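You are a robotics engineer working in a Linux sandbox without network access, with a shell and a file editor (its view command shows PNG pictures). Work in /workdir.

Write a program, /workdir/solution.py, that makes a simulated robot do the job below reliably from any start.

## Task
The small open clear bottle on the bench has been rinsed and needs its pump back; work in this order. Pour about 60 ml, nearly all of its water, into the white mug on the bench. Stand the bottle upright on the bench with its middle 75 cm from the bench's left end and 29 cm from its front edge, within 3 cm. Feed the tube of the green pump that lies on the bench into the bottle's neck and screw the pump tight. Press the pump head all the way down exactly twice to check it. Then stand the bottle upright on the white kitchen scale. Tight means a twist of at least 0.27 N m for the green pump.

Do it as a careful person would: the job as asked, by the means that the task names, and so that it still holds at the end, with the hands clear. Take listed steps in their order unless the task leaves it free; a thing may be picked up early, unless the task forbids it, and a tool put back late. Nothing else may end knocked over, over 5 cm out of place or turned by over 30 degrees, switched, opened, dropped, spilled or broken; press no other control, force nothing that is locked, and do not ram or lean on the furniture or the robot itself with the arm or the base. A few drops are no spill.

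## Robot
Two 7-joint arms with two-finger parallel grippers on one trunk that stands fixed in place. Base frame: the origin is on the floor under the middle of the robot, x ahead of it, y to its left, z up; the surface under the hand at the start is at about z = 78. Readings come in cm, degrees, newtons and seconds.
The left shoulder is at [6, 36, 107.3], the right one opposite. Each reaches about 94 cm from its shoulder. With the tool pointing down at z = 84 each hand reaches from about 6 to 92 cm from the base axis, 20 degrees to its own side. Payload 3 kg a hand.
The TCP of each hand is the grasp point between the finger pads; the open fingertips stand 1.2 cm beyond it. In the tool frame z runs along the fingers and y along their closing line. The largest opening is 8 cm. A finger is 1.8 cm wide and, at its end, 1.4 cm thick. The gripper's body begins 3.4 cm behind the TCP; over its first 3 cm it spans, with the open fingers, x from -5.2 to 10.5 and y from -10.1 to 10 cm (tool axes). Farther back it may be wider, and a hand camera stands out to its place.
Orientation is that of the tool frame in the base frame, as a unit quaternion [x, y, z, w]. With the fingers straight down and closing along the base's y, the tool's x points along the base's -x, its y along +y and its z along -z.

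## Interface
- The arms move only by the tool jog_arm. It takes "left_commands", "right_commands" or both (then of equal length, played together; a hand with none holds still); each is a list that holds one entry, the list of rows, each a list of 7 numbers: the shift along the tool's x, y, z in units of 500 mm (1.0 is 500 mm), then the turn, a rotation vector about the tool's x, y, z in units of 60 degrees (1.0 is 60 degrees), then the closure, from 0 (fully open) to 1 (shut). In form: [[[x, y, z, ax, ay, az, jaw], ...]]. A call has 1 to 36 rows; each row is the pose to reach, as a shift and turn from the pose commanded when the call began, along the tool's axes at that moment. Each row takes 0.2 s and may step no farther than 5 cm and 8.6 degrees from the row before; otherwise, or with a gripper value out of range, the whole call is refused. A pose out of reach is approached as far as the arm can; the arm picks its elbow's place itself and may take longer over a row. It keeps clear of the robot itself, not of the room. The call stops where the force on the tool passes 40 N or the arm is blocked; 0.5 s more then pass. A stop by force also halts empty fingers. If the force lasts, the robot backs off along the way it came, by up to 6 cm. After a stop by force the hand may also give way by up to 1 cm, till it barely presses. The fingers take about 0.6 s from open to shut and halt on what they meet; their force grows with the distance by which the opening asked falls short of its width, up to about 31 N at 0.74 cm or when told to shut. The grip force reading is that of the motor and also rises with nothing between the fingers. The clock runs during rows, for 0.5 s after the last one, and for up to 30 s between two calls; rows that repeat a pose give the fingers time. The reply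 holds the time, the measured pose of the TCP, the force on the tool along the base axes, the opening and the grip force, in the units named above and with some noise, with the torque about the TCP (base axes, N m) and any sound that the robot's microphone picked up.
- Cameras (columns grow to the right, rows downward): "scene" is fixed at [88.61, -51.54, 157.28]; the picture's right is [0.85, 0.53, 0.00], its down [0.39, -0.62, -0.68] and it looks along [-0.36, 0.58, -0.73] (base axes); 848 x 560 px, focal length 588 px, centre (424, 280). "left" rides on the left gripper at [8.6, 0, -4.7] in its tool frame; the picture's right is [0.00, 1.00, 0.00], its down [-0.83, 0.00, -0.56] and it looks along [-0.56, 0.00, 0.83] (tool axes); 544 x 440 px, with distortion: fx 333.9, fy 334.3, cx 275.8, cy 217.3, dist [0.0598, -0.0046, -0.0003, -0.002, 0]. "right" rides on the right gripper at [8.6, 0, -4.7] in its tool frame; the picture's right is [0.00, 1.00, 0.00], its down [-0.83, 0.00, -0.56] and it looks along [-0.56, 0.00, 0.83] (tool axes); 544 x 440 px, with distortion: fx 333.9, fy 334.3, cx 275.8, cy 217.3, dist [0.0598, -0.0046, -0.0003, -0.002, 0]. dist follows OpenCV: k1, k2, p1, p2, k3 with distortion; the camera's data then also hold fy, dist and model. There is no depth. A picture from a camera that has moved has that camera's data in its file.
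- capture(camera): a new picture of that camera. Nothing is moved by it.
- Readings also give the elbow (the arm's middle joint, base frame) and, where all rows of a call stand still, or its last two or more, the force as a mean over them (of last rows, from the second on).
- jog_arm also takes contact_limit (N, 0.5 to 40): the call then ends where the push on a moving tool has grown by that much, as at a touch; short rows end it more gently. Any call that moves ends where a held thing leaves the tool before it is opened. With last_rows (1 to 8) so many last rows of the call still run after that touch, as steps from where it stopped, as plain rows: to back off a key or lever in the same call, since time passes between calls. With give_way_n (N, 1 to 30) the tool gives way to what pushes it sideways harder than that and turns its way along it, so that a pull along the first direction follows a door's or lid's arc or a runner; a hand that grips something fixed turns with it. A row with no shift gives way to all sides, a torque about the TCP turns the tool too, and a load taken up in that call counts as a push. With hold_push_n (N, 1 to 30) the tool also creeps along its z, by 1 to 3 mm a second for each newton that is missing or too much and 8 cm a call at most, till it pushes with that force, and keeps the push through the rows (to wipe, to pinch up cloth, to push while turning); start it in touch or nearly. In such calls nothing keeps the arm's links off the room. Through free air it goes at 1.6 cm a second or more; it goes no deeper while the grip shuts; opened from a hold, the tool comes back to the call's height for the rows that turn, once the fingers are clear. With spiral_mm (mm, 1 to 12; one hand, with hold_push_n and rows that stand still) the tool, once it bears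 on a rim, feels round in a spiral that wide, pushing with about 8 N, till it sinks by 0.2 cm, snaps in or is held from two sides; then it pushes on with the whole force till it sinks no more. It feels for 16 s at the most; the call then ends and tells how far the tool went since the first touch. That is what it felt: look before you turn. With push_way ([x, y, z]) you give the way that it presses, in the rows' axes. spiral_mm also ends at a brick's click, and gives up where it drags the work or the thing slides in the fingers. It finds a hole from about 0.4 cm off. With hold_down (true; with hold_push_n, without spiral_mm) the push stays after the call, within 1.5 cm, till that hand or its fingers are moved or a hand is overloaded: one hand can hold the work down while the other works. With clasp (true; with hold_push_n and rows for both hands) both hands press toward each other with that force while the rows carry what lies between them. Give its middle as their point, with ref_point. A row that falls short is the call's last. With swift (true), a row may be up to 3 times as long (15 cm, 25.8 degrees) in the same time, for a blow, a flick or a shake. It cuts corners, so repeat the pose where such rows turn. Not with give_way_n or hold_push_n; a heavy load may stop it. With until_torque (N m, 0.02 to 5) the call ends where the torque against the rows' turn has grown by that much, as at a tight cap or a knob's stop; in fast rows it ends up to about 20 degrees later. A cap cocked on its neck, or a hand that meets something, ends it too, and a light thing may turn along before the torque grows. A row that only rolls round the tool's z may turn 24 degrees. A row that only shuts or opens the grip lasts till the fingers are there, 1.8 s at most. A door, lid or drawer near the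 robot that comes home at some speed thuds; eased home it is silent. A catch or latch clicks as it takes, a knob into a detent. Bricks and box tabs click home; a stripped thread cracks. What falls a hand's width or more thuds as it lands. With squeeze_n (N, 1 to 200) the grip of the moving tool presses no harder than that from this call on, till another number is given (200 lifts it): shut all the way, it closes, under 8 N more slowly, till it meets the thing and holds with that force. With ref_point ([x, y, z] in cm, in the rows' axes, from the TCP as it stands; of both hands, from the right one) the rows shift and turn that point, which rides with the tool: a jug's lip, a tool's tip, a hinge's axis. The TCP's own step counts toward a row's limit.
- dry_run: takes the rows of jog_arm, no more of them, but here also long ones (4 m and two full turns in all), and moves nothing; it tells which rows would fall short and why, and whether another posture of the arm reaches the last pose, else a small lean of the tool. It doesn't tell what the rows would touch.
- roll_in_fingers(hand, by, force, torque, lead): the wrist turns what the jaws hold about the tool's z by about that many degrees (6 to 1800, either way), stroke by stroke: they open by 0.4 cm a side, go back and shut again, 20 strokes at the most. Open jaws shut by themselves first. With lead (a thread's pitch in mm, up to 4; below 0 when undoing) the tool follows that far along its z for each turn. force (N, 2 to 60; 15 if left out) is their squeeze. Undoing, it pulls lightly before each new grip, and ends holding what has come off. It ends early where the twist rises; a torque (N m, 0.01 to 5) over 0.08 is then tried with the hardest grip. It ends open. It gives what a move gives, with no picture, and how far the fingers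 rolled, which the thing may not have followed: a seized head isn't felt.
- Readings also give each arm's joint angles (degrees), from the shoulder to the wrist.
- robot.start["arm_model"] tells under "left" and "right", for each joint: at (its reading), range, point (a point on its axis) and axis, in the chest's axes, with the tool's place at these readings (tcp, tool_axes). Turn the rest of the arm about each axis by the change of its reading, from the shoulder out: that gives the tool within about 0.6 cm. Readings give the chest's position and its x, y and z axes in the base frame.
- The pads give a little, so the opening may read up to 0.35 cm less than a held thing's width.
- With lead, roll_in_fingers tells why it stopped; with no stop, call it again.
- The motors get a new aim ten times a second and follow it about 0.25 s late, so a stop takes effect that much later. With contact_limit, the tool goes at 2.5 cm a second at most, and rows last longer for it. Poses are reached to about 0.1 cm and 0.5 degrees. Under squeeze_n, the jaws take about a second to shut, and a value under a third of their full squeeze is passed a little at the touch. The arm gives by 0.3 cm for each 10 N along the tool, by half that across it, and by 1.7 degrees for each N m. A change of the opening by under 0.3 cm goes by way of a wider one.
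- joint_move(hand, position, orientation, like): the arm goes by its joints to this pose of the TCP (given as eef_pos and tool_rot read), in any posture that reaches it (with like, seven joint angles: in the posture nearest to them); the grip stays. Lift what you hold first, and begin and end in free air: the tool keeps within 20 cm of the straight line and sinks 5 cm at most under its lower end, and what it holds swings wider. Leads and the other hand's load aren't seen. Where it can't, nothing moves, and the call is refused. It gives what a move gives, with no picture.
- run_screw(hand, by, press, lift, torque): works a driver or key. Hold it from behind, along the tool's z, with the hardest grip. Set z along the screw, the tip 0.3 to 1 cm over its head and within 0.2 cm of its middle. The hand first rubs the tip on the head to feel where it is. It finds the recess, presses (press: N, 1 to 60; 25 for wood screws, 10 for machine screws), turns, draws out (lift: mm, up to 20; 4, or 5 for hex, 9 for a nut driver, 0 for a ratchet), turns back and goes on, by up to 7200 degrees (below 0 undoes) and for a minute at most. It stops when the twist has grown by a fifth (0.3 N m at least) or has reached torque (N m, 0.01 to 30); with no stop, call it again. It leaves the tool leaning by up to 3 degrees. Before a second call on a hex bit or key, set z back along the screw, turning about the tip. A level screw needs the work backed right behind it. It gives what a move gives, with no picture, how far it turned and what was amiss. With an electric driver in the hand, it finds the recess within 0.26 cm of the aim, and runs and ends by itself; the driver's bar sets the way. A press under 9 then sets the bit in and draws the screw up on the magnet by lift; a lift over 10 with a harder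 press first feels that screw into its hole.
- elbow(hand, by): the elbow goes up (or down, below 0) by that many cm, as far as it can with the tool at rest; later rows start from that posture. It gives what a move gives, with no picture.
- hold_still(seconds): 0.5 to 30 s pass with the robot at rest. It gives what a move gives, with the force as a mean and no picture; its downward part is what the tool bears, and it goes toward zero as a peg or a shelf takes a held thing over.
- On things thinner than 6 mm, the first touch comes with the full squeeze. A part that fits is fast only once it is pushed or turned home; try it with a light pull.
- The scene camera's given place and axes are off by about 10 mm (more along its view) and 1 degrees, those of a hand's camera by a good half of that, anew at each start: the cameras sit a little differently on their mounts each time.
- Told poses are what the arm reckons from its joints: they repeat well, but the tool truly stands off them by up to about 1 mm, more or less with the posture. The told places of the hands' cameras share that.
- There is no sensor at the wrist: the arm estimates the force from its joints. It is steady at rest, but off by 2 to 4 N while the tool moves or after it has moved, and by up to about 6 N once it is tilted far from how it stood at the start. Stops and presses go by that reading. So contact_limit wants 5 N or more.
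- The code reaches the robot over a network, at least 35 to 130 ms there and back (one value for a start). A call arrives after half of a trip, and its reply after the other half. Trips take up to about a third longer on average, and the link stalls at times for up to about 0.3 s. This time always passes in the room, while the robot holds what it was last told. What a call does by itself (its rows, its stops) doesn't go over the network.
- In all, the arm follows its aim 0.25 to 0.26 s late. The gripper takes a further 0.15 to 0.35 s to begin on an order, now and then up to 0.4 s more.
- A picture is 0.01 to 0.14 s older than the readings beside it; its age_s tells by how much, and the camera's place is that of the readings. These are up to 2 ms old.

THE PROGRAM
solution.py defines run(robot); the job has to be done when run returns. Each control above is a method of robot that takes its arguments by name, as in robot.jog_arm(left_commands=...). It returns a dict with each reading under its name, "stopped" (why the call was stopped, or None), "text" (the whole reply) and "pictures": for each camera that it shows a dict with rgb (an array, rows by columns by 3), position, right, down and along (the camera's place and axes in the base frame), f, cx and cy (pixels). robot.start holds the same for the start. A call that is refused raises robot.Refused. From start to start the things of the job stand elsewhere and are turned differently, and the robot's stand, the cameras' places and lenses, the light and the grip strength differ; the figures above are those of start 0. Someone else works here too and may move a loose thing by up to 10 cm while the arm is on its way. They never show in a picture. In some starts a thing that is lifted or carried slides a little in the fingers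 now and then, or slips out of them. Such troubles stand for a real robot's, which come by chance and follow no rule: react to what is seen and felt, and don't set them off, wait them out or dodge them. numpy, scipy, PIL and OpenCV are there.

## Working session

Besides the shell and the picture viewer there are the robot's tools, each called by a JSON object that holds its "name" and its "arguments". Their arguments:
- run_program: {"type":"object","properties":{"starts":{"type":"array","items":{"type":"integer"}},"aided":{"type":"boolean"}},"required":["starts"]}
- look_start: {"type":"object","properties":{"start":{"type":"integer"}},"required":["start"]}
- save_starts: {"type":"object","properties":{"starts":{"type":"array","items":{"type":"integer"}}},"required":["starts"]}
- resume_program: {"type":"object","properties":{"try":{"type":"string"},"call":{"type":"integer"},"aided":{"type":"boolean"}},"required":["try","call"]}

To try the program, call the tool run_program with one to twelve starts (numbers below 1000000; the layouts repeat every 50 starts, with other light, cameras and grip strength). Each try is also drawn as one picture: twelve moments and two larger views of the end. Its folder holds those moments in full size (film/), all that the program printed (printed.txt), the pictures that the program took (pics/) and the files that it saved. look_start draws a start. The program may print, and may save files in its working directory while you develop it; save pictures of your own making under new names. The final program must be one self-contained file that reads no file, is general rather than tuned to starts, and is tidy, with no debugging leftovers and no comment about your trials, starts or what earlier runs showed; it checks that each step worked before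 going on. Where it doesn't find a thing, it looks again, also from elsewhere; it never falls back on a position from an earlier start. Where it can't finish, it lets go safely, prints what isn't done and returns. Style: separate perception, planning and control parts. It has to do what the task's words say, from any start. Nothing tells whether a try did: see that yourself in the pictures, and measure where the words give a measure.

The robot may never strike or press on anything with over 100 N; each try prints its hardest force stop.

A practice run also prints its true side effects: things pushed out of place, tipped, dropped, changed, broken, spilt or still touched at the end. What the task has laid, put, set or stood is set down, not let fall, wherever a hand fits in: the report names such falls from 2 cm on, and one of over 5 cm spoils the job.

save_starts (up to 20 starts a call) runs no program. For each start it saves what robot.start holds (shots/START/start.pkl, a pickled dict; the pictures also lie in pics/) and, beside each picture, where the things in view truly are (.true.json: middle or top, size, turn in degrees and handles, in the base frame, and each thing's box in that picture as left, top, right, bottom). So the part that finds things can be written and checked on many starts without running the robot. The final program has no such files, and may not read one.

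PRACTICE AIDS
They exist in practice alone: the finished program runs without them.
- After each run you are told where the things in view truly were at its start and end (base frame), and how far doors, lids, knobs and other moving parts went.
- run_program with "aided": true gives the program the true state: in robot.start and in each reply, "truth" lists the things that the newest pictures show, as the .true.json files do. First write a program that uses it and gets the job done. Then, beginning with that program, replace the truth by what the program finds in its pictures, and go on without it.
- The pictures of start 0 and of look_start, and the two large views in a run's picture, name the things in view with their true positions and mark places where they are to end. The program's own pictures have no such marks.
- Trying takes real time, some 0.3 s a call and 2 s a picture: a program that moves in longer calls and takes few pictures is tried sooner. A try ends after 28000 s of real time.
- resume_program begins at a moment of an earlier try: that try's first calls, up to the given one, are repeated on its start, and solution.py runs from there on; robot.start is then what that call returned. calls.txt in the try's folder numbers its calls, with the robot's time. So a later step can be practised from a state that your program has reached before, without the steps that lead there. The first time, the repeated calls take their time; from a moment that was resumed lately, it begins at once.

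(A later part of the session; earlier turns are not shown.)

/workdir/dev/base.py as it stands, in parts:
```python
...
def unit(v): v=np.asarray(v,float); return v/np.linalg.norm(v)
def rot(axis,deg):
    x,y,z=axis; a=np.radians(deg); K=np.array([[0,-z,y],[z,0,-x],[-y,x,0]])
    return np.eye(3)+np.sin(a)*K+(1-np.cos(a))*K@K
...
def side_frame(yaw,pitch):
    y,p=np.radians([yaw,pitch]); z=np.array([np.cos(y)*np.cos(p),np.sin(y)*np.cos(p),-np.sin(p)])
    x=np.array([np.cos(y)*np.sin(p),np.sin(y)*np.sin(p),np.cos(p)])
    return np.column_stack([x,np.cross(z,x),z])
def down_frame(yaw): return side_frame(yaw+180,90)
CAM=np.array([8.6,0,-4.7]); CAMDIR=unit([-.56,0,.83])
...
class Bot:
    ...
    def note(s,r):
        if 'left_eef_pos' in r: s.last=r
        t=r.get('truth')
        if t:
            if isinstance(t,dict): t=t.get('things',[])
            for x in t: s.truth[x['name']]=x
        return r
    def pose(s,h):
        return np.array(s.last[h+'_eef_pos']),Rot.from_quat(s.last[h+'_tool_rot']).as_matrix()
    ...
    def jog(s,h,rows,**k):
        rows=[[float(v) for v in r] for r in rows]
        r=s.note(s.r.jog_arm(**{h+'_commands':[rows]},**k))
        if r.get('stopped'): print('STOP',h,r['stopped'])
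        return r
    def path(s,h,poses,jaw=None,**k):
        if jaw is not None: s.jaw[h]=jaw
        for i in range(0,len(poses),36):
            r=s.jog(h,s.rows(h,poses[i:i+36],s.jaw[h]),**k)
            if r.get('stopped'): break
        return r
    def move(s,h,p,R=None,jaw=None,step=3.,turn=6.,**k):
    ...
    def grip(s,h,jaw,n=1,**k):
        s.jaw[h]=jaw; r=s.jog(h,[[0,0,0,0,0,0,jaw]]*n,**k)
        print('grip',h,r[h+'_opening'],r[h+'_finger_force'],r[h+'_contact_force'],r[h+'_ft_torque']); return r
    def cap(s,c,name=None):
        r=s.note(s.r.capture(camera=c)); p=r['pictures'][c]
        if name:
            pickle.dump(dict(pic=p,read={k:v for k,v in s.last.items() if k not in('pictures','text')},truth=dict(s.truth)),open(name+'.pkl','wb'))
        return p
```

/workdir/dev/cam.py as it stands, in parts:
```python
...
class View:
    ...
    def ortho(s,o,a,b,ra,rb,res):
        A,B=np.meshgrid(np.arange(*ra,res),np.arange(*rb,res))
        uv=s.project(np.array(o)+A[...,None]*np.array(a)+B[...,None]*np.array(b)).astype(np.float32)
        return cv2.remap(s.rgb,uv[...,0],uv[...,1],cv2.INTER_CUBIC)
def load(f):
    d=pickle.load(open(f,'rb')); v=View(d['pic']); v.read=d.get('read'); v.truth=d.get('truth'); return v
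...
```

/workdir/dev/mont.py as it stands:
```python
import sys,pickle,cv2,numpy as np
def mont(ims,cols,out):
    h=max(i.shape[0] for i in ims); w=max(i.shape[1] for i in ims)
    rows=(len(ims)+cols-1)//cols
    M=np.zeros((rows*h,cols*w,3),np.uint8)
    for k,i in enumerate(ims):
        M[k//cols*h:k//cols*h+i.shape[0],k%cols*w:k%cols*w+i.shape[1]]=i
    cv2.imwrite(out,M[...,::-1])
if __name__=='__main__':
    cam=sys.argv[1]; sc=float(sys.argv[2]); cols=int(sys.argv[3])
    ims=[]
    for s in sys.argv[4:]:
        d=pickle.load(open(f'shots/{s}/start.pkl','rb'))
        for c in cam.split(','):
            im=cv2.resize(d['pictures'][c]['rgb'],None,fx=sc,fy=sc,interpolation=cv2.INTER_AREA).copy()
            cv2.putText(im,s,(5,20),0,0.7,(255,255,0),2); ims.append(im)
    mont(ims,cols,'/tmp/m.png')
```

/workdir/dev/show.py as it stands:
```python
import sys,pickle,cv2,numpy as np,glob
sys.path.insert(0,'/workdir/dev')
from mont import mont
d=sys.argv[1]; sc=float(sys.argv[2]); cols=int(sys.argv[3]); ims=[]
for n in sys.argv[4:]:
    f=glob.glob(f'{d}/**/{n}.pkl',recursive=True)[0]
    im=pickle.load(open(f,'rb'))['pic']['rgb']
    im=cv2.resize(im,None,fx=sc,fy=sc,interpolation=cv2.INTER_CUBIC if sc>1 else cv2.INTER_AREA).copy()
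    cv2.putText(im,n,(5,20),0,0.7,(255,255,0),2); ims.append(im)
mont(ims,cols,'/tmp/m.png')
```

```bash
cd /workdir; cat > dev/e6.py <<'E'
def tr(b,*ns):
    for n in ns:
        t=b.truth.get(n,{}); print('  TRUE',n,{k:v for k,v in t.items() if k not in('name','size','box','moves','shut_open')})
def snd(r):
    return [l for l in r['text'].split('\n') if not l.startswith(('left','right','t:','chest'))]
def run(robot):
    b=Bot(robot); T=b.truth; h='right'; L='left'; b.jaw={h:1,L:1}; PP=14
    bot=np.array([61.1,-4.9,78])
    for i in range(3):
        r=b.note(b.r.hold_still(seconds=1)); print('held',r['right_ft_torque'],r['left_ft_torque'])
    b.grip(h,.4)
    for i in range(3):
        r=b.note(b.r.hold_still(seconds=1)); print('free',r['right_ft_torque'],r['left_ft_torque'])
    p,R=b.pose(h); b.cap(L,'m0')
    b.move(h,p-unit(R[:,2]*[1,1,0])*6+[0,0,1],R); b.cap(h,'m1'); b.cap(L,'m2')
    b.move(h,bot+[0,-3,25],side_frame(90,50),jaw=1); b.cap(h,'m3')
    b.move(h,bot+[0,0,20],side_frame(90,90)); b.cap(h,'m4'); tr(b,'green pump','green pump head')
    b.move(h,bot+[0,0,18],side_frame(90,90))
    for i in range(14):
        r=b.jog(h,[[0,0,.2/50,0,0,0,1]]*3)
        if i%2: b.cap(h)
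        print(i,r['right_eef_pos'],r['right_contact_force'],r['left_contact_force'],T['green pump head']['now'],snd(r))
        if r['right_contact_force'][2]>30 or r['stopped']: break
    b.cap(L,'m5'); b.cap(h,'m6')
    b.move(h,bot+[0,0,19]); b.cap(h,'m7'); b.cap(L,'m8'); tr(b,'green pump','green pump head')
    r=b.move(h,bot+[0,0,15],step=.3,contact_limit=25); b.cap(h); print(snd(r),T['green pump head']['now'])
    b.move(h,bot+[0,0,24]);b.move(h,bot+[-8,-22,35])
    p,R=b.pose(L); b.move(L,p+[0,0,7]); b.cap(L,'n0')
    R=side_frame(-50,0); d=R[:,2]; tg=np.array([74.8,18,86.0])-.4*d
    b.move(L,tg+[0,0,4],R); b.cap(L,'n1')
    r=b.move(L,tg+[0,0,-1],R,step=.3,contact_limit=6)
    b.grip(L,0); b.move(L,b.pose(L)[0]-8*d+[0,0,1]); b.move(L,b.pose(L)[0]-3*d+[0,0,10]); b.cap(L,'n2'); b.cap('scene','n3')
E
cat dev/base.py dev/e6.py > solution.py
```

```text
(no output)
```

{"name": "resume_program", "arguments": {"try": "runs/007_start0", "call": 140, "aided": true}}

```text
start 0: the program ran to its end; ended at 226 s after 56 calls; force stops 0; side effects: none; picture: runs/008_start0/film.png
truly, at the start (base frame, cm): clear bottle middle [55.2, 7.1, 84.4], turned -89.0 degrees; mug middle [87.0, -10.4, 82.7], turned -81.0 degrees; bench top [83.0, -10.0, 78.0], turned -90.0 degrees; green pump head middle [51.0, -19.5, 79.2], slid to -0.0 (shut 0.0, open 1.1); kitchen scale pan top [74.8, 18.0, 79.8], turned -90.0 degrees; kitchen scale tare button middle [64.4, 12.5, 79.9], slid to -0.0 (shut 0.0, open 0.2); green pump middle [59.5, -20.0, 79.4], turned -90.0 degrees; kitchen scale middle [73.0, 18.0, 78.9], turned -90.0 degrees
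truly, at the end (base frame, cm): clear bottle middle [73.5, 16.7, 86.2], turned -95.0 degrees; mug middle [87.0, -10.4, 82.7], turned -81.0 degrees; bench top [83.0, -10.0, 78.0], turned -90.0 degrees; green pump head middle [73.3, 16.2, 95.4], slid to -0.0 (shut 0.0, open 1.1); kitchen scale pan top [74.8, 18.0, 79.8], turned -90.0 degrees; green pump middle [73.5, 16.7, 86.9], turned -45.0 degrees; kitchen scale middle [73.0, 18.0, 78.9], turned -90.0 degrees; kitchen scale tare button middle [64.4, 12.5, 79.9], slid to -0.0 (shut 0.0, open 0.2); face cloth middle [75.1, 49.9, 78.3], its own corners [[58.8, 64.9, 78.3], [60.1, 34.7, 78.3], [90.5, 35.5, 78.3], [89.1, 65.7, 78.3]], 100% lying open; refill bottle cap middle [101.0, 23.0, 95.0], turned -82.0 degrees; soap refill bottle middle [101.0, 23.0, 86.8], turned -82.0 degrees; refill bottle cap middle [102.0, 9.0, 95.0], turned -100.0 degrees; sponge middle [101.0, 40.0, 79.6]; shampoo refill bottle middle [102.0, 9.0, 86.8], turned -100.0 degrees; small funnel middle [83.0, -29.0, 81.6], turned -90.0 degrees
truly, parts that move: green pump head slides from 0 (shut) to 11 (open) mm: -0 at the start, -0 to 11 on the way, -0 at the end; kitchen scale tare button slides from 0 (shut) to 2 (open) mm: -0 at the start, -0 to -0 on the way, -0 at the end
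.1, -4.8, 95.5] [0.4, 2.0, 2.7] [-3.0, 3.5, -0.8] -0.0 []
3 [61.07, -4.82, 95.48] [1.5, 2.0, 5.2] [-3.3, 3.3, 0.6] -0.0 []
4 [61.08, -4.84, 95.35] [1.5, 1.0, 6.4] [-3.3, 3.2, 0.4] 0.13 []
5 [61.12, -4.81, 95.2] [0.0, 0.9, 7.6] [-2.7, 1.8, 1.4] 0.27 []
6 [61.09, -4.81, 95.11] [0.6, 1.0, 7.7] [-2.9, 3.0, 0.5] 0.34 []
7 [61.1, -4.8, 94.99] [1.4, 0.3, 9.4] [-2.9, 3.4, 0.2] 0.46 []
8 [61.12, -4.8, 94.84] [0.2, 0.3, 11.1] [-2.6, 4.1, 0.3] 0.62 []
9 [61.14, -4.79, 94.7] [-0.2, -0.1, 12.8] [-2.1, 5.0, 0.3] 0.76 ['heard: click']
10 [61.16, -4.78, 94.58] [-0.8, -0.4, 13.5] [-1.4, 4.5, 0.9] 0.87 []
11 [61.16, -4.76, 94.45] [-2.0, -0.8, 16.4] [-2.1, 4.1, 1.0] 1.0 []
12 [61.16, -4.76, 94.35] [-2.7, -1.2, 17.7] [-1.3, 4.6, 0.7] 1.1 []
13 [61.15, -4.77, 94.34] [-2.1, -0.6, 21.2] [-1.8, 3.3, 1.7] 1.1 []
move right t=207.8 at [61.1  -5.01 95.77] err [ 0.   -0.11 -1.23] 0.6 q [31.4, 21.3, -2.2, 107.0, 1.1, 51.8, 118.7] F [0.8, 0.9, -1.6]
  TRUE green pump {'centre': [61.2, -5.0, 85.2], 'yaw': -54.0, 'tilt': 0, 'foot_top_z': [78.7, 91.6]}
  TRUE green pump head {'centre': [61.0, -5.5, 93.7], 'handles': [[61.3, -5.1, 94.3]], 'axis': [0.0, 0.01, -1.0], 'now': -0.0}
move right t=210.5 at [61.18 -4.87 94.32] err [0.08 0.03 1.32] 0.6 q [31.6, 22.5, -2.3, 107.6, 0.9, 49.4, 119.0] F [-5.2, -4.5, 21.9]
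['heard: click'] 1.1
move right t=211.7 at [ 61.01  -4.95 100.72] err [-0.09 -0.05 -1.28] 0.6 q [31.6, 17.7, -2.3, 104.5, 0.9, 57.8, 118.9] F [2.7, 0.2, -1.7]
move right t=214.8 at [ 53.22 -26.8  113.01] err [0.12 0.1  0.01] 0.0 q [21.6, -13.9, -9.8, 124.9, -2.4, 68.8, 103.0] F [-1.0, 0.0, -0.5]
move left t=216.0 at [61.06 -4.5  91.16] err [ 0.02 -0.01 -0.03] 0.1 q [5.4, 34.8, 24.3, 119.1, 140.6, 59.0, 6.5] F [-3.8, 4.3, -0.7]
move left t=218.4 at [74.52 18.28 90.03] err [-0.02 -0.03  0.03] 0.3 q [-7.9, 39.4, 13.5, 110.2, 125.4, 63.4, 19.6] F [-4.7, 2.8, -0.5]
STOP left stopped in row 16 (left hand): the force on the tool changed by as much as was asked; the commanded pose now lies on the row's line, as far along as the tool got
move left t=222.2 at [74.56 18.3  85.99] err [ 0.02 -0.01  0.99] 0.3 q [-7.9, 45.1, 13.1, 107.5, 125.4, 65.5, 16.8] F [-4.3, 2.4, 0.2]
grip left 7.98 0.1 [-4.4, 2.7, -0.6] [-0.56, 0.34, 0.28]
move left t=224.9 at [69.41 24.43 86.97] err [-0.01  0.   -0.01] 0.3 q [-13.8, 37.7, 11.2, 119.8, 121.3, 71.7, 15.7] F [-0.6, 1.8, 0.6]
move left t=226.4 at [67.43 26.8  97.01] err [-0.05  0.07  0.04] 0.0 q [-16.6, 21.2, 11.7, 128.7, 119.1, 70.3, 24.1] F [-3.3, 2.0, 0.3]
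```

```bash
cd /workdir; cat runs/008_start0/printed.txt | cut -c1-200 | head -36;  python3 dev/show.py runs/008_start0 0.7 5 m0 m1 m2 m3 m4 m5 m6 m8 n1 n2; cp /tmp/m.png /tmp/m1.png
```

```text
held [0.31, 0.11, 0.44] [-0.57, 0.43, -0.33]
held [0.35, 0.13, 0.39] [-0.61, 0.43, -0.26]
held [0.33, 0.1, 0.39] [-0.63, 0.41, -0.24]
grip right 4.76 0.1 [0.1, 0.0, -2.5] [0.33, 0.24, -0.17]
free [0.44, 0.26, -0.22] [-0.49, 0.49, 0.32]
free [0.41, 0.31, -0.26] [-0.53, 0.46, 0.34]
free [0.35, 0.28, -0.22] [-0.52, 0.47, 0.29]
move right t=185.4 at [ 61.55 -10.8   91.43] err [-0.29  0.11  0.02] 1.7 q [0.7, 31.5, 7.2, 113.7, 81.4, 74.4, 36.2] F [-0.9, 1.8, -3.2]
move right t=187.6 at [ 61.18  -7.94 102.94] err [ 0.08 -0.04 -0.06] 0.5 q [15.3, 10.6, 4.4, 116.7, 50.1, 50.1, 77.1] F [0.9, 0.1, -3.0]
move right t=189.6 at [61.07 -4.87 98.05] err [-0.03  0.03  0.05] 0.3 q [31.4, 19.7, -2.1, 105.7, 0.9, 54.7, 118.5] F [1.4, -0.1, 0.3]
  TRUE green pump {'centre': [61.3, -5.0, 85.1], 'yaw': -54.0, 'tilt': 0, 'foot_top_z': [78.7, 91.6]}
  TRUE green pump head {'centre': [61.0, -5.5, 93.6], 'handles': [[61.3, -5.1, 94.3]], 'axis': [0.0, 0.01, -1.0], 'now': -0.0}
move right t=190.5 at [61.09 -4.83 95.96] err [-0.01  0.07 -0.04] 0.2 q [31.4, 21.3, -2.1, 106.7, 1.0, 52.0, 118.9] F [0.6, 0.3, 0.2]
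0 [61.09, -4.83, 95.75] [0.2, 0.3, 0.6] [-3.3, 3.7, 0.4] -0.0 []
1 [61.08, -4.82, 95.55] [0.1, 2.0, 0.5] [-2.6, 3.8, -0.2] -0.0 []
2 [61.1, -4.8, 95.5] [0.4, 2.0, 2.7] [-3.0, 3.5, -0.8] -0.0 []
3 [61.07, -4.82, 95.48] [1.5, 2.0, 5.2] [-3.3, 3.3, 0.6] -0.0 []
4 [61.08, -4.84, 95.35] [1.5, 1.0, 6.4] [-3.3, 3.2, 0.4] 0.13 []
5 [61.12, -4.81, 95.2] [0.0, 0.9, 7.6] [-2.7, 1.8, 1.4] 0.27 []
6 [61.09, -4.81, 95.11] [0.6, 1.0, 7.7] [-2.9, 3.0, 0.5] 0.34 []
7 [61.1, -4.8, 94.99] [1.4, 0.3, 9.4] [-2.9, 3.4, 0.2] 0.46 []
8 [61.12, -4.8, 94.84] [0.2, 0.3, 11.1] [-2.6, 4.1, 0.3] 0.62 []
9 [61.14, -4.79, 94.7] [-0.2, -0.1, 12.8] [-2.1, 5.0, 0.3] 0.76 ['heard: click']
10 [61.16, -4.78, 94.58] [-0.8, -0.4, 13.5] [-1.4, 4.5, 0.9] 0.87 []
11 [61.16, -4.76, 94.45] [-2.0, -0.8, 16.4] [-2.1, 4.1, 1.0] 1.0 []
12 [61.16, -4.76, 94.35] [-2.7, -1.2, 17.7] [-1.3, 4.6, 0.7] 1.1 []
13 [61.15, -4.77, 94.34] [-2.1, -0.6, 21.2] [-1.8, 3.3, 1.7] 1.1 []
move right t=207.8 at [61.1  -5.01 95.77] err [ 0.   -0.11 -1.23] 0.6 q [31.4, 21.3, -2.2, 107.0, 1.1, 51.8, 118.7] F [0.8, 0.9, -1.6]
  TRUE green pump {'centre': [61.2, -5.0, 85.2], 'yaw': -54.0, 'tilt': 0, 'foot_top_z': [78.7, 91.6]}
  TRUE green pump head {'centre': [61.0, -5.5, 93.7], 'handles': [[61.3, -5.1, 94.3]], 'axis': [0.0, 0.01, -1.0], 'now': -0.0}
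move right t=210.5 at [61.18 -4.87 94.32] err [0.08 0.03 1.32] 0.6 q [31.6, 22.5, -2.3, 107.6, 0.9, 49.4, 119.0] F [-5.2, -4.5, 21.9]
['heard: click'] 1.1
move right t=211.7 at [ 61.01  -4.95 100.72] err [-0.09 -0.05 -1.28] 0.6 q [31.6, 17.7, -2.3, 104.5, 0.9, 57.8, 118.9] F [2.7, 0.2, -1.7]
move right t=214.8 at [ 53.22 -26.8  113.01] err [0.12 0.1  0.01] 0.0 q [21.6, -13.9, -9.8, 124.9, -2.4, 68.8, 103.0] F [-1.0, 0.0, -0.5]
move left t=216.0 at [61.06 -4.5  91.16] err [ 0.02 -0.01 -0.03] 0.1 q [5.4, 34.8, 24.3, 119.1, 140.6, 59.0, 6.5] F [-3.8, 4.3, -0.7]
move left t=218.4 at [74.52 18.28 90.03] err [-0.02 -0.03  0.03] 0.3 q [-7.9, 39.4, 13.5, 110.2, 125.4, 63.4, 19.6] F [-4.7, 2.8, -0.5]
```

View /tmp/m1.png

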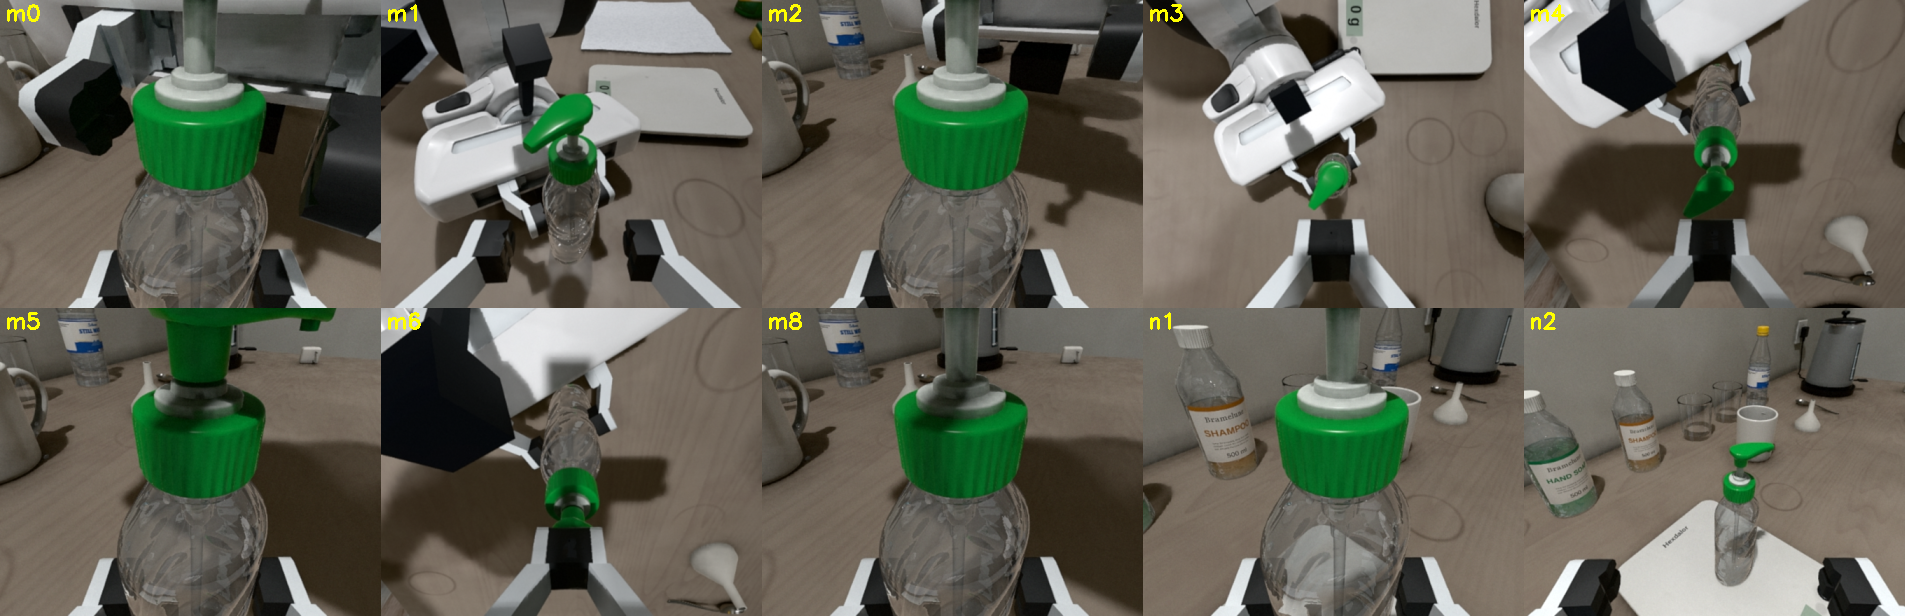

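```bash
cd /workdir; ls runs/008_start0/film; cat > /tmp/a.py <<'E'
import sys; sys.path.insert(0,'dev')
from cam import *; from mont import mont
v=load('runs/008_start0/n3.pkl'); 
a=v.ortho([73,18,79.8],[0,-1,0],[-1,0,0],(-12,12),(-14,14),.05)
b=cv2.resize(v.rgb[150:400,420:700],None,fx=2.2,fy=2.2,interpolation=cv2.INTER_CUBIC)
v=load('runs/008_start0/n1.pkl'); print(v.truth['clear bottle'],v.read['left_eef_pos'],v.read['left_opening'])
mont([a,b,v.rgb],3,'/tmp/m.png')
E
python3 /tmp/a.py
```

```text
00_155s.png
01_164s.png
02_164s.png
03_174s.png
04_184s.png
05_194s.png
06_194s.png
07_205s.png
08_216s.png
09_226s.png
10_226s.png
11_226s.png
{'name': 'clear bottle', 'centre': [74.9, 17.8, 90.2], 'size': [4.9, 3.8, 12.8], 'yaw': -94.0, 'tilt': 0, 'foot_top_z': [83.8, 96.7]} [74.52, 18.28, 90.03] 4.2
```

View /tmp/m.png

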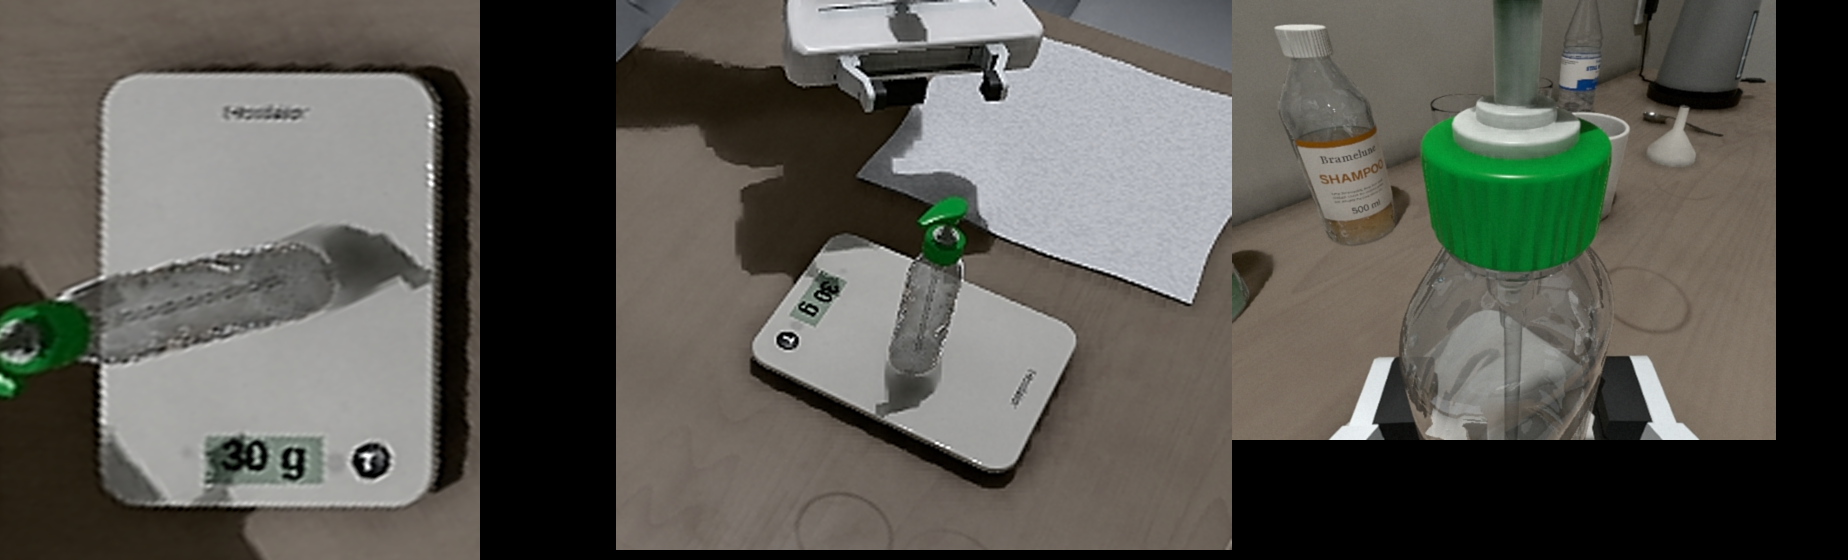

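```bash
cd /workdir; cat > dev/e7.py <<'E'
def bearing(h,p):
    return np.degrees(np.arctan2(p[1]-(36 if h=='left' else -36),p[0]-6))
def tr(b,n):
    t=b.truth[n]; print('  TRUE',n,t['centre'],t['yaw'],t['tilt'])
def campose(c,yaw,pitch):
    R=side_frame(yaw,pitch); return np.array(c,float)-R@CAM,R
def run(robot):
    b=Bot(robot); T=b.truth
    b.move('left',*campose([45,45,130],180,58),step=4.5,turn=8); b.cap('left','corner')
    b.move('left',*campose([56,16,128],180,72),step=4.5,turn=8)
    b.move('right',*campose([56,-20,128],180,72),step=4.5,turn=8); b.cap('left','sl'); b.cap('right','sr')
    bot=np.array(T['clear bottle']['centre']); mug=np.array(T['mug']['centre'][:2]); tr(b,'clear bottle'); tr(b,'mug')
    h='left' if np.hypot(*(mug-[6,36]))<np.hypot(*(mug-[6,-36])) else 'right'; o='left' if h=='right' else 'right'
    s=1 if h=='left' else -1; P=8
    b.move(o,[50,-s*42,118],down_frame(0),step=4.5,turn=8)
    gy=bearing(h,bot)+s*58; R=side_frame(gy,P); d=unit(R[:,2]*[1,1,0])
    b.move(h,*campose([*bot[:2],108],gy+s*35,56),step=4.5,turn=8); b.cap(h,'top'); tr(b,'clear bottle')
    bot=np.array(T['clear bottle']['centre']); g=np.r_[bot[:2],84.5]
    b.move(h,g-12*d+[0,0,9],side_frame(gy+s*12,30),step=4.5,turn=8)
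    b.move(h,g-9*d+[0,0,1.5],R,step=4.5,turn=8); b.cap(h,'side'); tr(b,'clear bottle')
    bot=np.array(T['clear bottle']['centre']); g=np.r_[bot[:2],84.5]
    b.move(h,g-.3*d,R,step=2); b.cap(h,'at'); tr(b,'clear bottle')
    b.grip(h,1,squeeze_n=25)
    b.move(h,g+[0,0,11],R); b.cap(h,'lifted');tr(b,'clear bottle')
    u=np.array([np.cos(np.radians(P)),0,-np.sin(np.radians(P))]); be=bearing(h,mug)
    def pose(th,back,z):
        R=rot(Z,be-s*56)@rot(Y,th)@rot(Z,s*np.interp(th,[45,115],[55,73]))@side_frame(0,P)
        a=R@u; dn=unit(-Z+a*a[2]); hh=unit(a*[1,1,0])
        lip=np.r_[mug,z]-1.3*hh-back*unit(R[:,2]*[1,1,0])
        return lip-6.3*a-1.1*dn-.3*R[:,2],R
    b.move(h,*pose(35,6,102)); b.cap(h,'mug'); tr(b,'mug'); tr(b,'clear bottle')
    b.move(h,*pose(55,0,97)); b.cap(h,'mug2'); tr(b,'mug'); tr(b,'clear bottle')
E
cat dev/base.py dev/e7.py > solution.py
```

```text
(no output)
```

{"name": "run_program", "arguments": {"starts": [51,52,53,54,55,56,57,58,65,71,73,77], "aided": true}}

```text
start 51: the program ran to its end; ended at 23 s after 21 calls; force stops 0; side effects: bottle tipped; bottle is still touched; picture: runs/009_start51/film.png
truly, at the start (base frame, cm): clear bottle middle [54.7, 16.9, 84.4], turned -17.0 degrees; mug middle [79.6, 3.0, 82.7], turned -3.0 degrees; bench top [83.0, 0.0, 78.0], turned -90.0 degrees; green pump head middle [51.0, -9.5, 79.2], slid to -0.0 (shut 0.0, open 1.1); kitchen scale pan top [74.8, 28.0, 79.8], turned -90.0 degrees; green pump middle [59.5, -10.0, 79.4], turned -90.0 degrees; small funnel middle [83.0, -19.0, 81.6], turned -90.0 degrees; kitchen scale tare button middle [64.4, 22.5, 79.9], slid to -0.0 (shut 0.0, open 0.2); lid middle [102.0, -24.0, 99.0], turned -85.0 degrees
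truly, at the end (base frame, cm): clear bottle middle [78.3, 10.0, 94.3], turned -71.0 degrees; mug middle [79.6, 3.0, 82.7], turned -3.0 degrees; bench top [83.0, 0.0, 78.0], turned -90.0 degrees; green pump head middle [51.0, -9.5, 79.2], slid to -0.0 (shut 0.0, open 1.1); kitchen scale pan top [74.8, 28.0, 79.8], turned -90.0 degrees; kitchen scale tare button middle [64.4, 22.5, 79.9], slid to -0.0 (shut 0.0, open 0.2); kitchen scale middle [73.0, 28.0, 78.9], turned -90.0 degrees; refill bottle cap middle [102.0, 19.0, 95.0], turned -100.0 degrees; shampoo refill bottle middle [102.0, 19.0, 86.8], turned -100.0 degrees; tumbler middle [102.5, 3.0, 82.6], turned -90.0 degrees; refill bottle cap middle [101.0, 33.0, 95.0], turned -82.0 degrees; small funnel middle [83.0, -19.0, 81.6], turned -90.0 degrees; green pump middle [59.5, -10.0, 79.4], turned -90.0 degrees; soap refill bottle middle [101.0, 33.0, 86.8], turned -82.0 degrees; tumbler middle [103.0, -10.0, 82.6], turned -90.0 degrees; lid middle [102.0, -24.0, 99.0], turned -85.0 degrees
truly, parts that move: green pump head slides from 0 (shut) to 11 (open) mm: -0 at the start, -0 to -0 on the way, -0 at the end; kitchen scale tare button slides from 0 (shut) to 2 (open) mm: -0 at the start, -0 to -0 on the way, -0 at the end
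move left t=1.4 at [ 49.77  45.   121.48] err [-0.03  0.    0.02] 0.2 q [-4.2, 1.4, -5.0, 93.5, -5.0, 116.7, -10.2] F [1.2, 1.0, 2.0]
move left t=3.6 at [ 62.77  15.98 120.79] err [ 0.04 -0.02 -0.08] 0.5 q [12.4, 23.1, 7.2, 64.6, 2.8, 109.6, 19.8] F [0.0, 2.1, 2.1]
move right t=4.8 at [ 62.69 -20.   120.8 ] err [-0.04  0.   -0.07] 0.2 q [12.3, 19.7, 2.3, 69.5, 3.8, 108.2, 15.1] F [-1.3, 0.3, -0.1]
  TRUE clear bottle [54.7, 16.9, 84.4] -17.0 0
  TRUE mug [79.6, 3.0, 82.7] -3.0 0
move right t=6.6 at [ 49.99 -42.   118.03] err [-0.01  0.    0.03] 0.5 q [1.7, -21.1, -8.2, 124.4, -2.7, 76.8, -5.2] F [0.0, 1.6, 1.2]
move left t=10.0 at [53.35 12.52 99.37] err [ 0.07 -0.11  0.08] 0.2 q [18.2, 8.6, 18.6, 120.9, -37.7, 68.2, -51.6] F [1.2, 3.0, 1.5]
  TRUE clear bottle [54.7, 16.9, 84.4] -17.0 0
move left t=11.6 at [45.08  9.74 93.43] err [ 0.02 -0.01 -0.07] 0.2 q [29.5, 11.2, 23.7, 134.9, -66.7, 75.0, -34.2] F [-0.3, 4.0, 2.0]
move left t=13.0 at [47.41 11.52 86.04] err [-0.06 -0.02  0.04] 0.1 q [36.5, 29.5, 18.0, 134.2, -91.2, 90.4, -17.7] F [-1.8, 3.9, 2.1]
  TRUE clear bottle [54.7, 16.9, 84.4] -17.0 0
move left t=14.6 at [54.48 16.76 84.44] err [ 0.02  0.04 -0.06] 0.1 q [31.0, 32.0, 11.5, 131.8, -101.3, 84.4, -17.8] F [-1.5, 4.4, 1.6]
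  TRUE clear bottle [54.7, 16.9, 84.4] -17.0 0
grip left 4.45 25.9 [-1.4, 4.5, 2.9] [-0.2, 0.04, 0.03]
move left t=18.4 at [54.66 16.88 95.51] err [-0.04 -0.02  0.01] 0.3 q [29.5, 14.1, 12.6, 138.0, -97.9, 79.9, -28.9] F [0.1, 5.2, 0.8]
  TRUE clear bottle [54.8, 17.1, 95.4] -16.0 0
move left t=21.4 at [72.57 10.31 97.69] err [ 0.   -0.1   0.09] 0.3 q [14.0, 26.0, 6.4, 103.6, -160.0, 14.6, -51.7] F [-2.3, 0.7, 0.8]
  TRUE mug [79.6, 3.0, 82.7] -3.0 0
  TRUE clear bottle [72.7, 10.3, 97.6] -77.0 35
move left t=23.0 at [78.12  9.99 94.34] err [-0.01 -0.01 -0.1 ] 0.4 q [33.7, 39.0, -20.0, 90.1, -119.8, 7.4, -95.2] F [-1.4, 2.1, 0.8]
  TRUE mug [79.6, 3.0, 82.7] -3.0 0
  TRUE clear bottle [78.3, 10.0, 94.3] -71.0 55

start 52: the program ran to its end; ended at 26 s after 21 calls; force stops 0; side effects: bottle tipped; bottle is still touched; picture: runs/009_start52/film.png
truly, at the start (base frame, cm): clear bottle middle [59.2, 3.5, 84.4], turned -172.0 degrees; mug middle [91.6, -15.8, 82.7], turned -54.0 degrees; bench top [88.0, -10.0, 78.0], turned -90.0 degrees; green pump head middle [56.0, -19.5, 79.2], slid to -0.0 (shut 0.0, open 1.1); kitchen scale pan top [79.8, 18.0, 79.8], turned -90.0 degrees; kitchen scale tare button middle [69.4, 12.5, 79.9], slid to -0.0 (shut 0.0, open 0.2); green pump middle [64.5, -20.0, 79.4], turned -90.0 degrees; kitchen scale middle [78.0, 18.0, 78.9], turned -90.0 degrees; small funnel middle [88.0, -29.0, 81.6], turned -90.0 degrees
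truly, at the end (base frame, cm): clear bottle middle [89.3, -22.3, 94.2], turned -167.0 degrees; mug middle [91.6, -15.8, 82.7], turned -54.0 degrees; bench top [88.0, -10.0, 78.0], turned -90.0 degrees; green pump head middle [56.0, -19.5, 79.2], slid to -0.0 (shut 0.0, open 1.1); kitchen scale pan top [79.8, 18.0, 79.8], turned -90.0 degrees; small funnel middle [88.0, -29.0, 81.6], turned -90.0 degrees; lid middle [107.0, -34.0, 99.0], turned -85.0 degrees; water bottle middle [107.0, -34.0, 88.6], turned -85.0 degrees; tumbler middle [108.0, -20.0, 82.6], turned -90.0 degrees; teaspoon middle [91.0, -43.0, 78.7], turned -6.0 degrees; tumbler middle [107.5, -7.0, 82.6], turned -90.0 degrees; green pump middle [64.5, -20.0, 79.4], turned -90.0 degrees; refill bottle cap middle [107.0, 9.0, 95.0], turned -100.0 degrees; shampoo refill bottle middle [107.0, 9.0, 86.8], turned -100.0 degrees; kitchen scale tare button middle [69.4, 12.5, 79.9], slid to -0.0 (shut 0.0, open 0.2); kettle base middle [95.0, -63.2, 79.1], turned -90.0 degrees
truly, parts that move: green pump head slides from 0 (shut) to 11 (open) mm: -0 at the start, -0 to -0 on the way, -0 at the end; kitchen scale tare button slides from 0 (shut) to 2 (open) mm: -0 at the start, -0 to -0 on the way, -0 at the end
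move left t=1.8 at [ 49.79  44.99 121.48] err [-0.01 -0.01  0.02] 0.5 q [-3.5, 1.1, -5.6, 93.8, -5.1, 116.2, -10.1] F [0.1, 1.5, -0.3]
move left t=4.0 at [ 62.67  16.   120.72] err [-0.06  0.   -0.15] 0.8 q [12.8, 23.5, 6.4, 64.0, 3.6, 110.5, 20.1] F [-0.3, 1.3, -0.3]
move right t=5.4 at [ 62.78 -20.06 120.85] err [ 0.05 -0.06 -0.02] 0.2 q [10.0, 19.9, 5.3, 69.1, 3.0, 108.3, 15.8] F [-1.1, 0.8, -0.5]
  TRUE clear bottle [59.2, 3.5, 84.4] -172.0 0
  TRUE mug [91.6, -15.8, 82.7] -54.0 0
move left t=7.6 at [ 50.09  42.06 117.89] err [ 0.09  0.06 -0.11] 0.6 q [-0.4, -21.2, -6.4, 124.9, -2.1, 75.9, -6.4] F [0.4, 0.1, -0.5]
move right t=11.4 at [56.66  7.25 99.36] err [-0.05  0.    0.07] 0.2 q [31.6, 32.4, 22.4, 87.8, -44.9, 79.4, -56.0] F [-0.2, 1.3, -0.6]
  TRUE clear bottle [59.2, 3.5, 84.4] -172.0 0
move right t=13.1 at [48.01  7.94 93.55] err [-0.02  0.06  0.05] 0.3 q [43.4, 28.1, 19.8, 110.3, -73.0, 77.6, -43.3] F [-0.5, 0.7, -1.9]
move right t=14.4 at [50.86  6.76 85.98] err [ 0.04 -0.02 -0.02] 0.3 q [51.0, 40.6, 11.3, 111.3, -97.4, 85.0, -29.2] F [0.5, -0.5, -1.9]
  TRUE clear bottle [59.2, 3.5, 84.4] -172.0 0
move right t=16.1 at [58.83  3.6  84.36] err [-0.09 -0.01 -0.14] 0.3 q [46.3, 44.6, 6.7, 106.3, -103.4, 78.7, -30.1] F [-0.5, -1.4, -1.6]
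  TRUE clear bottle [59.2, 3.5, 84.4] -172.0 0
grip right 4.06 24.1 [-0.8, -1.6, -2.3] [-0.27, -0.45, -0.17]
move right t=20.5 at [59.22  3.5  95.48] err [ 0.02  0.   -0.02] 0.3 q [45.0, 30.3, 7.2, 112.0, -100.8, 75.7, -38.2] F [0.9, -0.3, -4.1]
  TRUE clear bottle [59.6, 3.4, 95.4] 175.0 1
move right t=23.7 at [ 83.24 -21.83  97.74] err [-0.05 -0.08  0.14] 0.4 q [10.5, 38.4, -2.9, 83.0, -150.9, 5.7, -57.5] F [-0.9, -0.4, -3.8]
  TRUE mug [91.6, -15.8, 82.7] -54.0 0
  TRUE clear bottle [83.7, -21.8, 97.5] -155.0 36
move right t=25.9 at [ 88.91 -22.34  94.44] err [ 0.07  0.06 -0.  ] 0.5 q [8.2, 49.4, -2.7, 74.1, -98.1, 10.9, -126.2] F [-1.1, 0.2, -2.7]
  TRUE mug [91.6, -15.8, 82.7] -54.0 0
  TRUE clear bottle [89.3, -22.3, 94.2] -167.0 55

start 53: the program ran to its end; ended at 25 s after 21 calls; force stops 0; side effects: bottle tipped; bottle is still touched; picture: runs/009_start53/film.png
truly, at the start (base frame, cm): clear bottle middle [62.1, 11.9, 84.4], turned 76.0 degrees; mug middle [89.9, -3.0, 82.7], turned -106.0 degrees; bench top [93.0, -5.0, 78.0], turned -90.0 degrees; green pump head middle [61.0, -14.5, 79.2], slid to -0.0 (shut 0.0, open 1.1); kitchen scale pan top [84.8, 23.0, 79.8], turned -90.0 degrees; green pump middle [69.5, -15.0, 79.4], turned -90.0 degrees; kitchen scale tare button middle [74.4, 17.5, 79.9], slid to -0.0 (shut 0.0, open 0.2)
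truly, at the end (base frame, cm): clear bottle middle [88.4, -10.0, 94.2], turned 130.0 degrees; mug middle [89.9, -3.0, 82.7], turned -106.0 degrees; bench top [93.0, -5.0, 78.0], turned -90.0 degrees; green pump head middle [61.0, -14.5, 79.2], slid to -0.0 (shut 0.0, open 1.1); kitchen scale pan top [84.8, 23.0, 79.8], turned -90.0 degrees; small funnel middle [93.0, -24.0, 81.6], turned -90.0 degrees; green pump middle [69.5, -15.0, 79.4], turned -90.0 degrees; tumbler middle [113.0, -15.0, 82.6], turned -90.0 degrees; tumbler middle [112.5, -2.0, 82.6], turned -90.0 degrees; water bottle middle [112.0, -29.0, 88.6], turned -85.0 degrees; refill bottle cap middle [112.0, 14.0, 95.0], turned -100.0 degrees; kitchen scale tare button middle [74.4, 17.5, 79.9], slid to -0.0 (shut 0.0, open 0.2); teaspoon middle [96.0, -38.0, 78.7], turned -6.0 degrees; shampoo refill bottle middle [112.0, 14.0, 86.8], turned -100.0 degrees; kitchen scale middle [83.0, 23.0, 78.9], turned -90.0 degrees; refill bottle cap middle [111.0, 28.0, 95.0], turned -82.0 degrees
truly, parts that move: green pump head slides from 0 (shut) to 11 (open) mm: -0 at the start, -0 to -0 on the way, -0 at the end; kitchen scale tare button slides from 0 (shut) to 2 (open) mm: -0 at the start, -0 to -0 on the way, -0 at the end
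move left t=1.7 at [ 49.82  45.05 121.44] err [ 0.02  0.05 -0.02] 0.3 q [-3.8, 1.2, -5.3, 93.7, -5.1, 116.3, -10.2] F [-0.1, 0.0, -1.1]
move left t=4.0 at [ 62.69  15.93 120.71] err [-0.04 -0.07 -0.16] 0.5 q [12.5, 23.1, 6.8, 64.7, 3.5, 109.7, 20.1] F [-0.3, -1.4, -1.4]
move right t=5.3 at [ 62.75 -19.99 120.77] err [ 0.02  0.01 -0.1 ] 0.2 q [11.0, 19.8, 4.0, 69.3, 3.5, 108.4, 15.6] F [-1.1, 0.1, -2.6]
  TRUE clear bottle [62.1, 11.9, 84.4] 76.0 0
  TRUE mug [89.9, -3.0, 82.7] -106.0 0
move left t=8.2 at [ 50.21  41.9  118.06] err [ 0.21 -0.1   0.06] 0.3 q [-0.6, -21.0, -5.9, 124.5, -2.4, 76.2, -5.7] F [-1.5, -2.0, -1.3]
move right t=12.2 at [59.25 15.47 99.19] err [-0.11 -0.   -0.1 ] 0.2 q [41.5, 48.3, 18.6, 61.3, -46.2, 86.7, -63.1] F [-0.9, -0.3, -2.7]
  TRUE clear bottle [62.1, 11.9, 84.4] 76.0 0
move right t=13.8 at [50.76 15.42 93.53] err [ 0.1  -0.09  0.03] 0.2 q [51.3, 37.6, 13.6, 94.0, -72.3, 77.0, -50.7] F [0.2, -2.8, 0.4]
move right t=15.3 at [53.42 14.7  86.06] err [-0.1   0.09  0.06] 0.3 q [58.6, 48.3, 4.3, 95.9, -96.1, 79.5, -36.3] F [-1.1, -3.1, -0.6]
  TRUE clear bottle [62.1, 11.9, 84.4] 76.0 0
move right t=17.0 at [61.75 11.94 84.43] err [-0.06 -0.05 -0.07] 0.1 q [53.4, 53.3, 0.6, 88.9, -100.1, 72.6, -37.6] F [-1.7, -3.7, 0.1]
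  TRUE clear bottle [62.1, 11.9, 84.4] 76.0 0
grip right 4.82 26.4 [-1.3, -3.2, 1.4] [0.24, 0.07, 0.4]
move right t=20.1 at [62.06 11.92 95.46] err [-0.04  0.02 -0.04] 0.3 q [53.1, 40.4, 0.6, 94.9, -98.2, 71.4, -44.9] F [-1.8, -2.2, -1.3]
  TRUE clear bottle [62.3, 11.8, 95.4] 76.0 0
move right t=23.2 at [ 82.59 -10.01  97.6 ] err [ 0.06  0.06 -0.  ] 0.3 q [19.7, 43.4, -4.8, 75.0, -148.3, 2.7, -58.9] F [-0.7, -4.2, -1.0]
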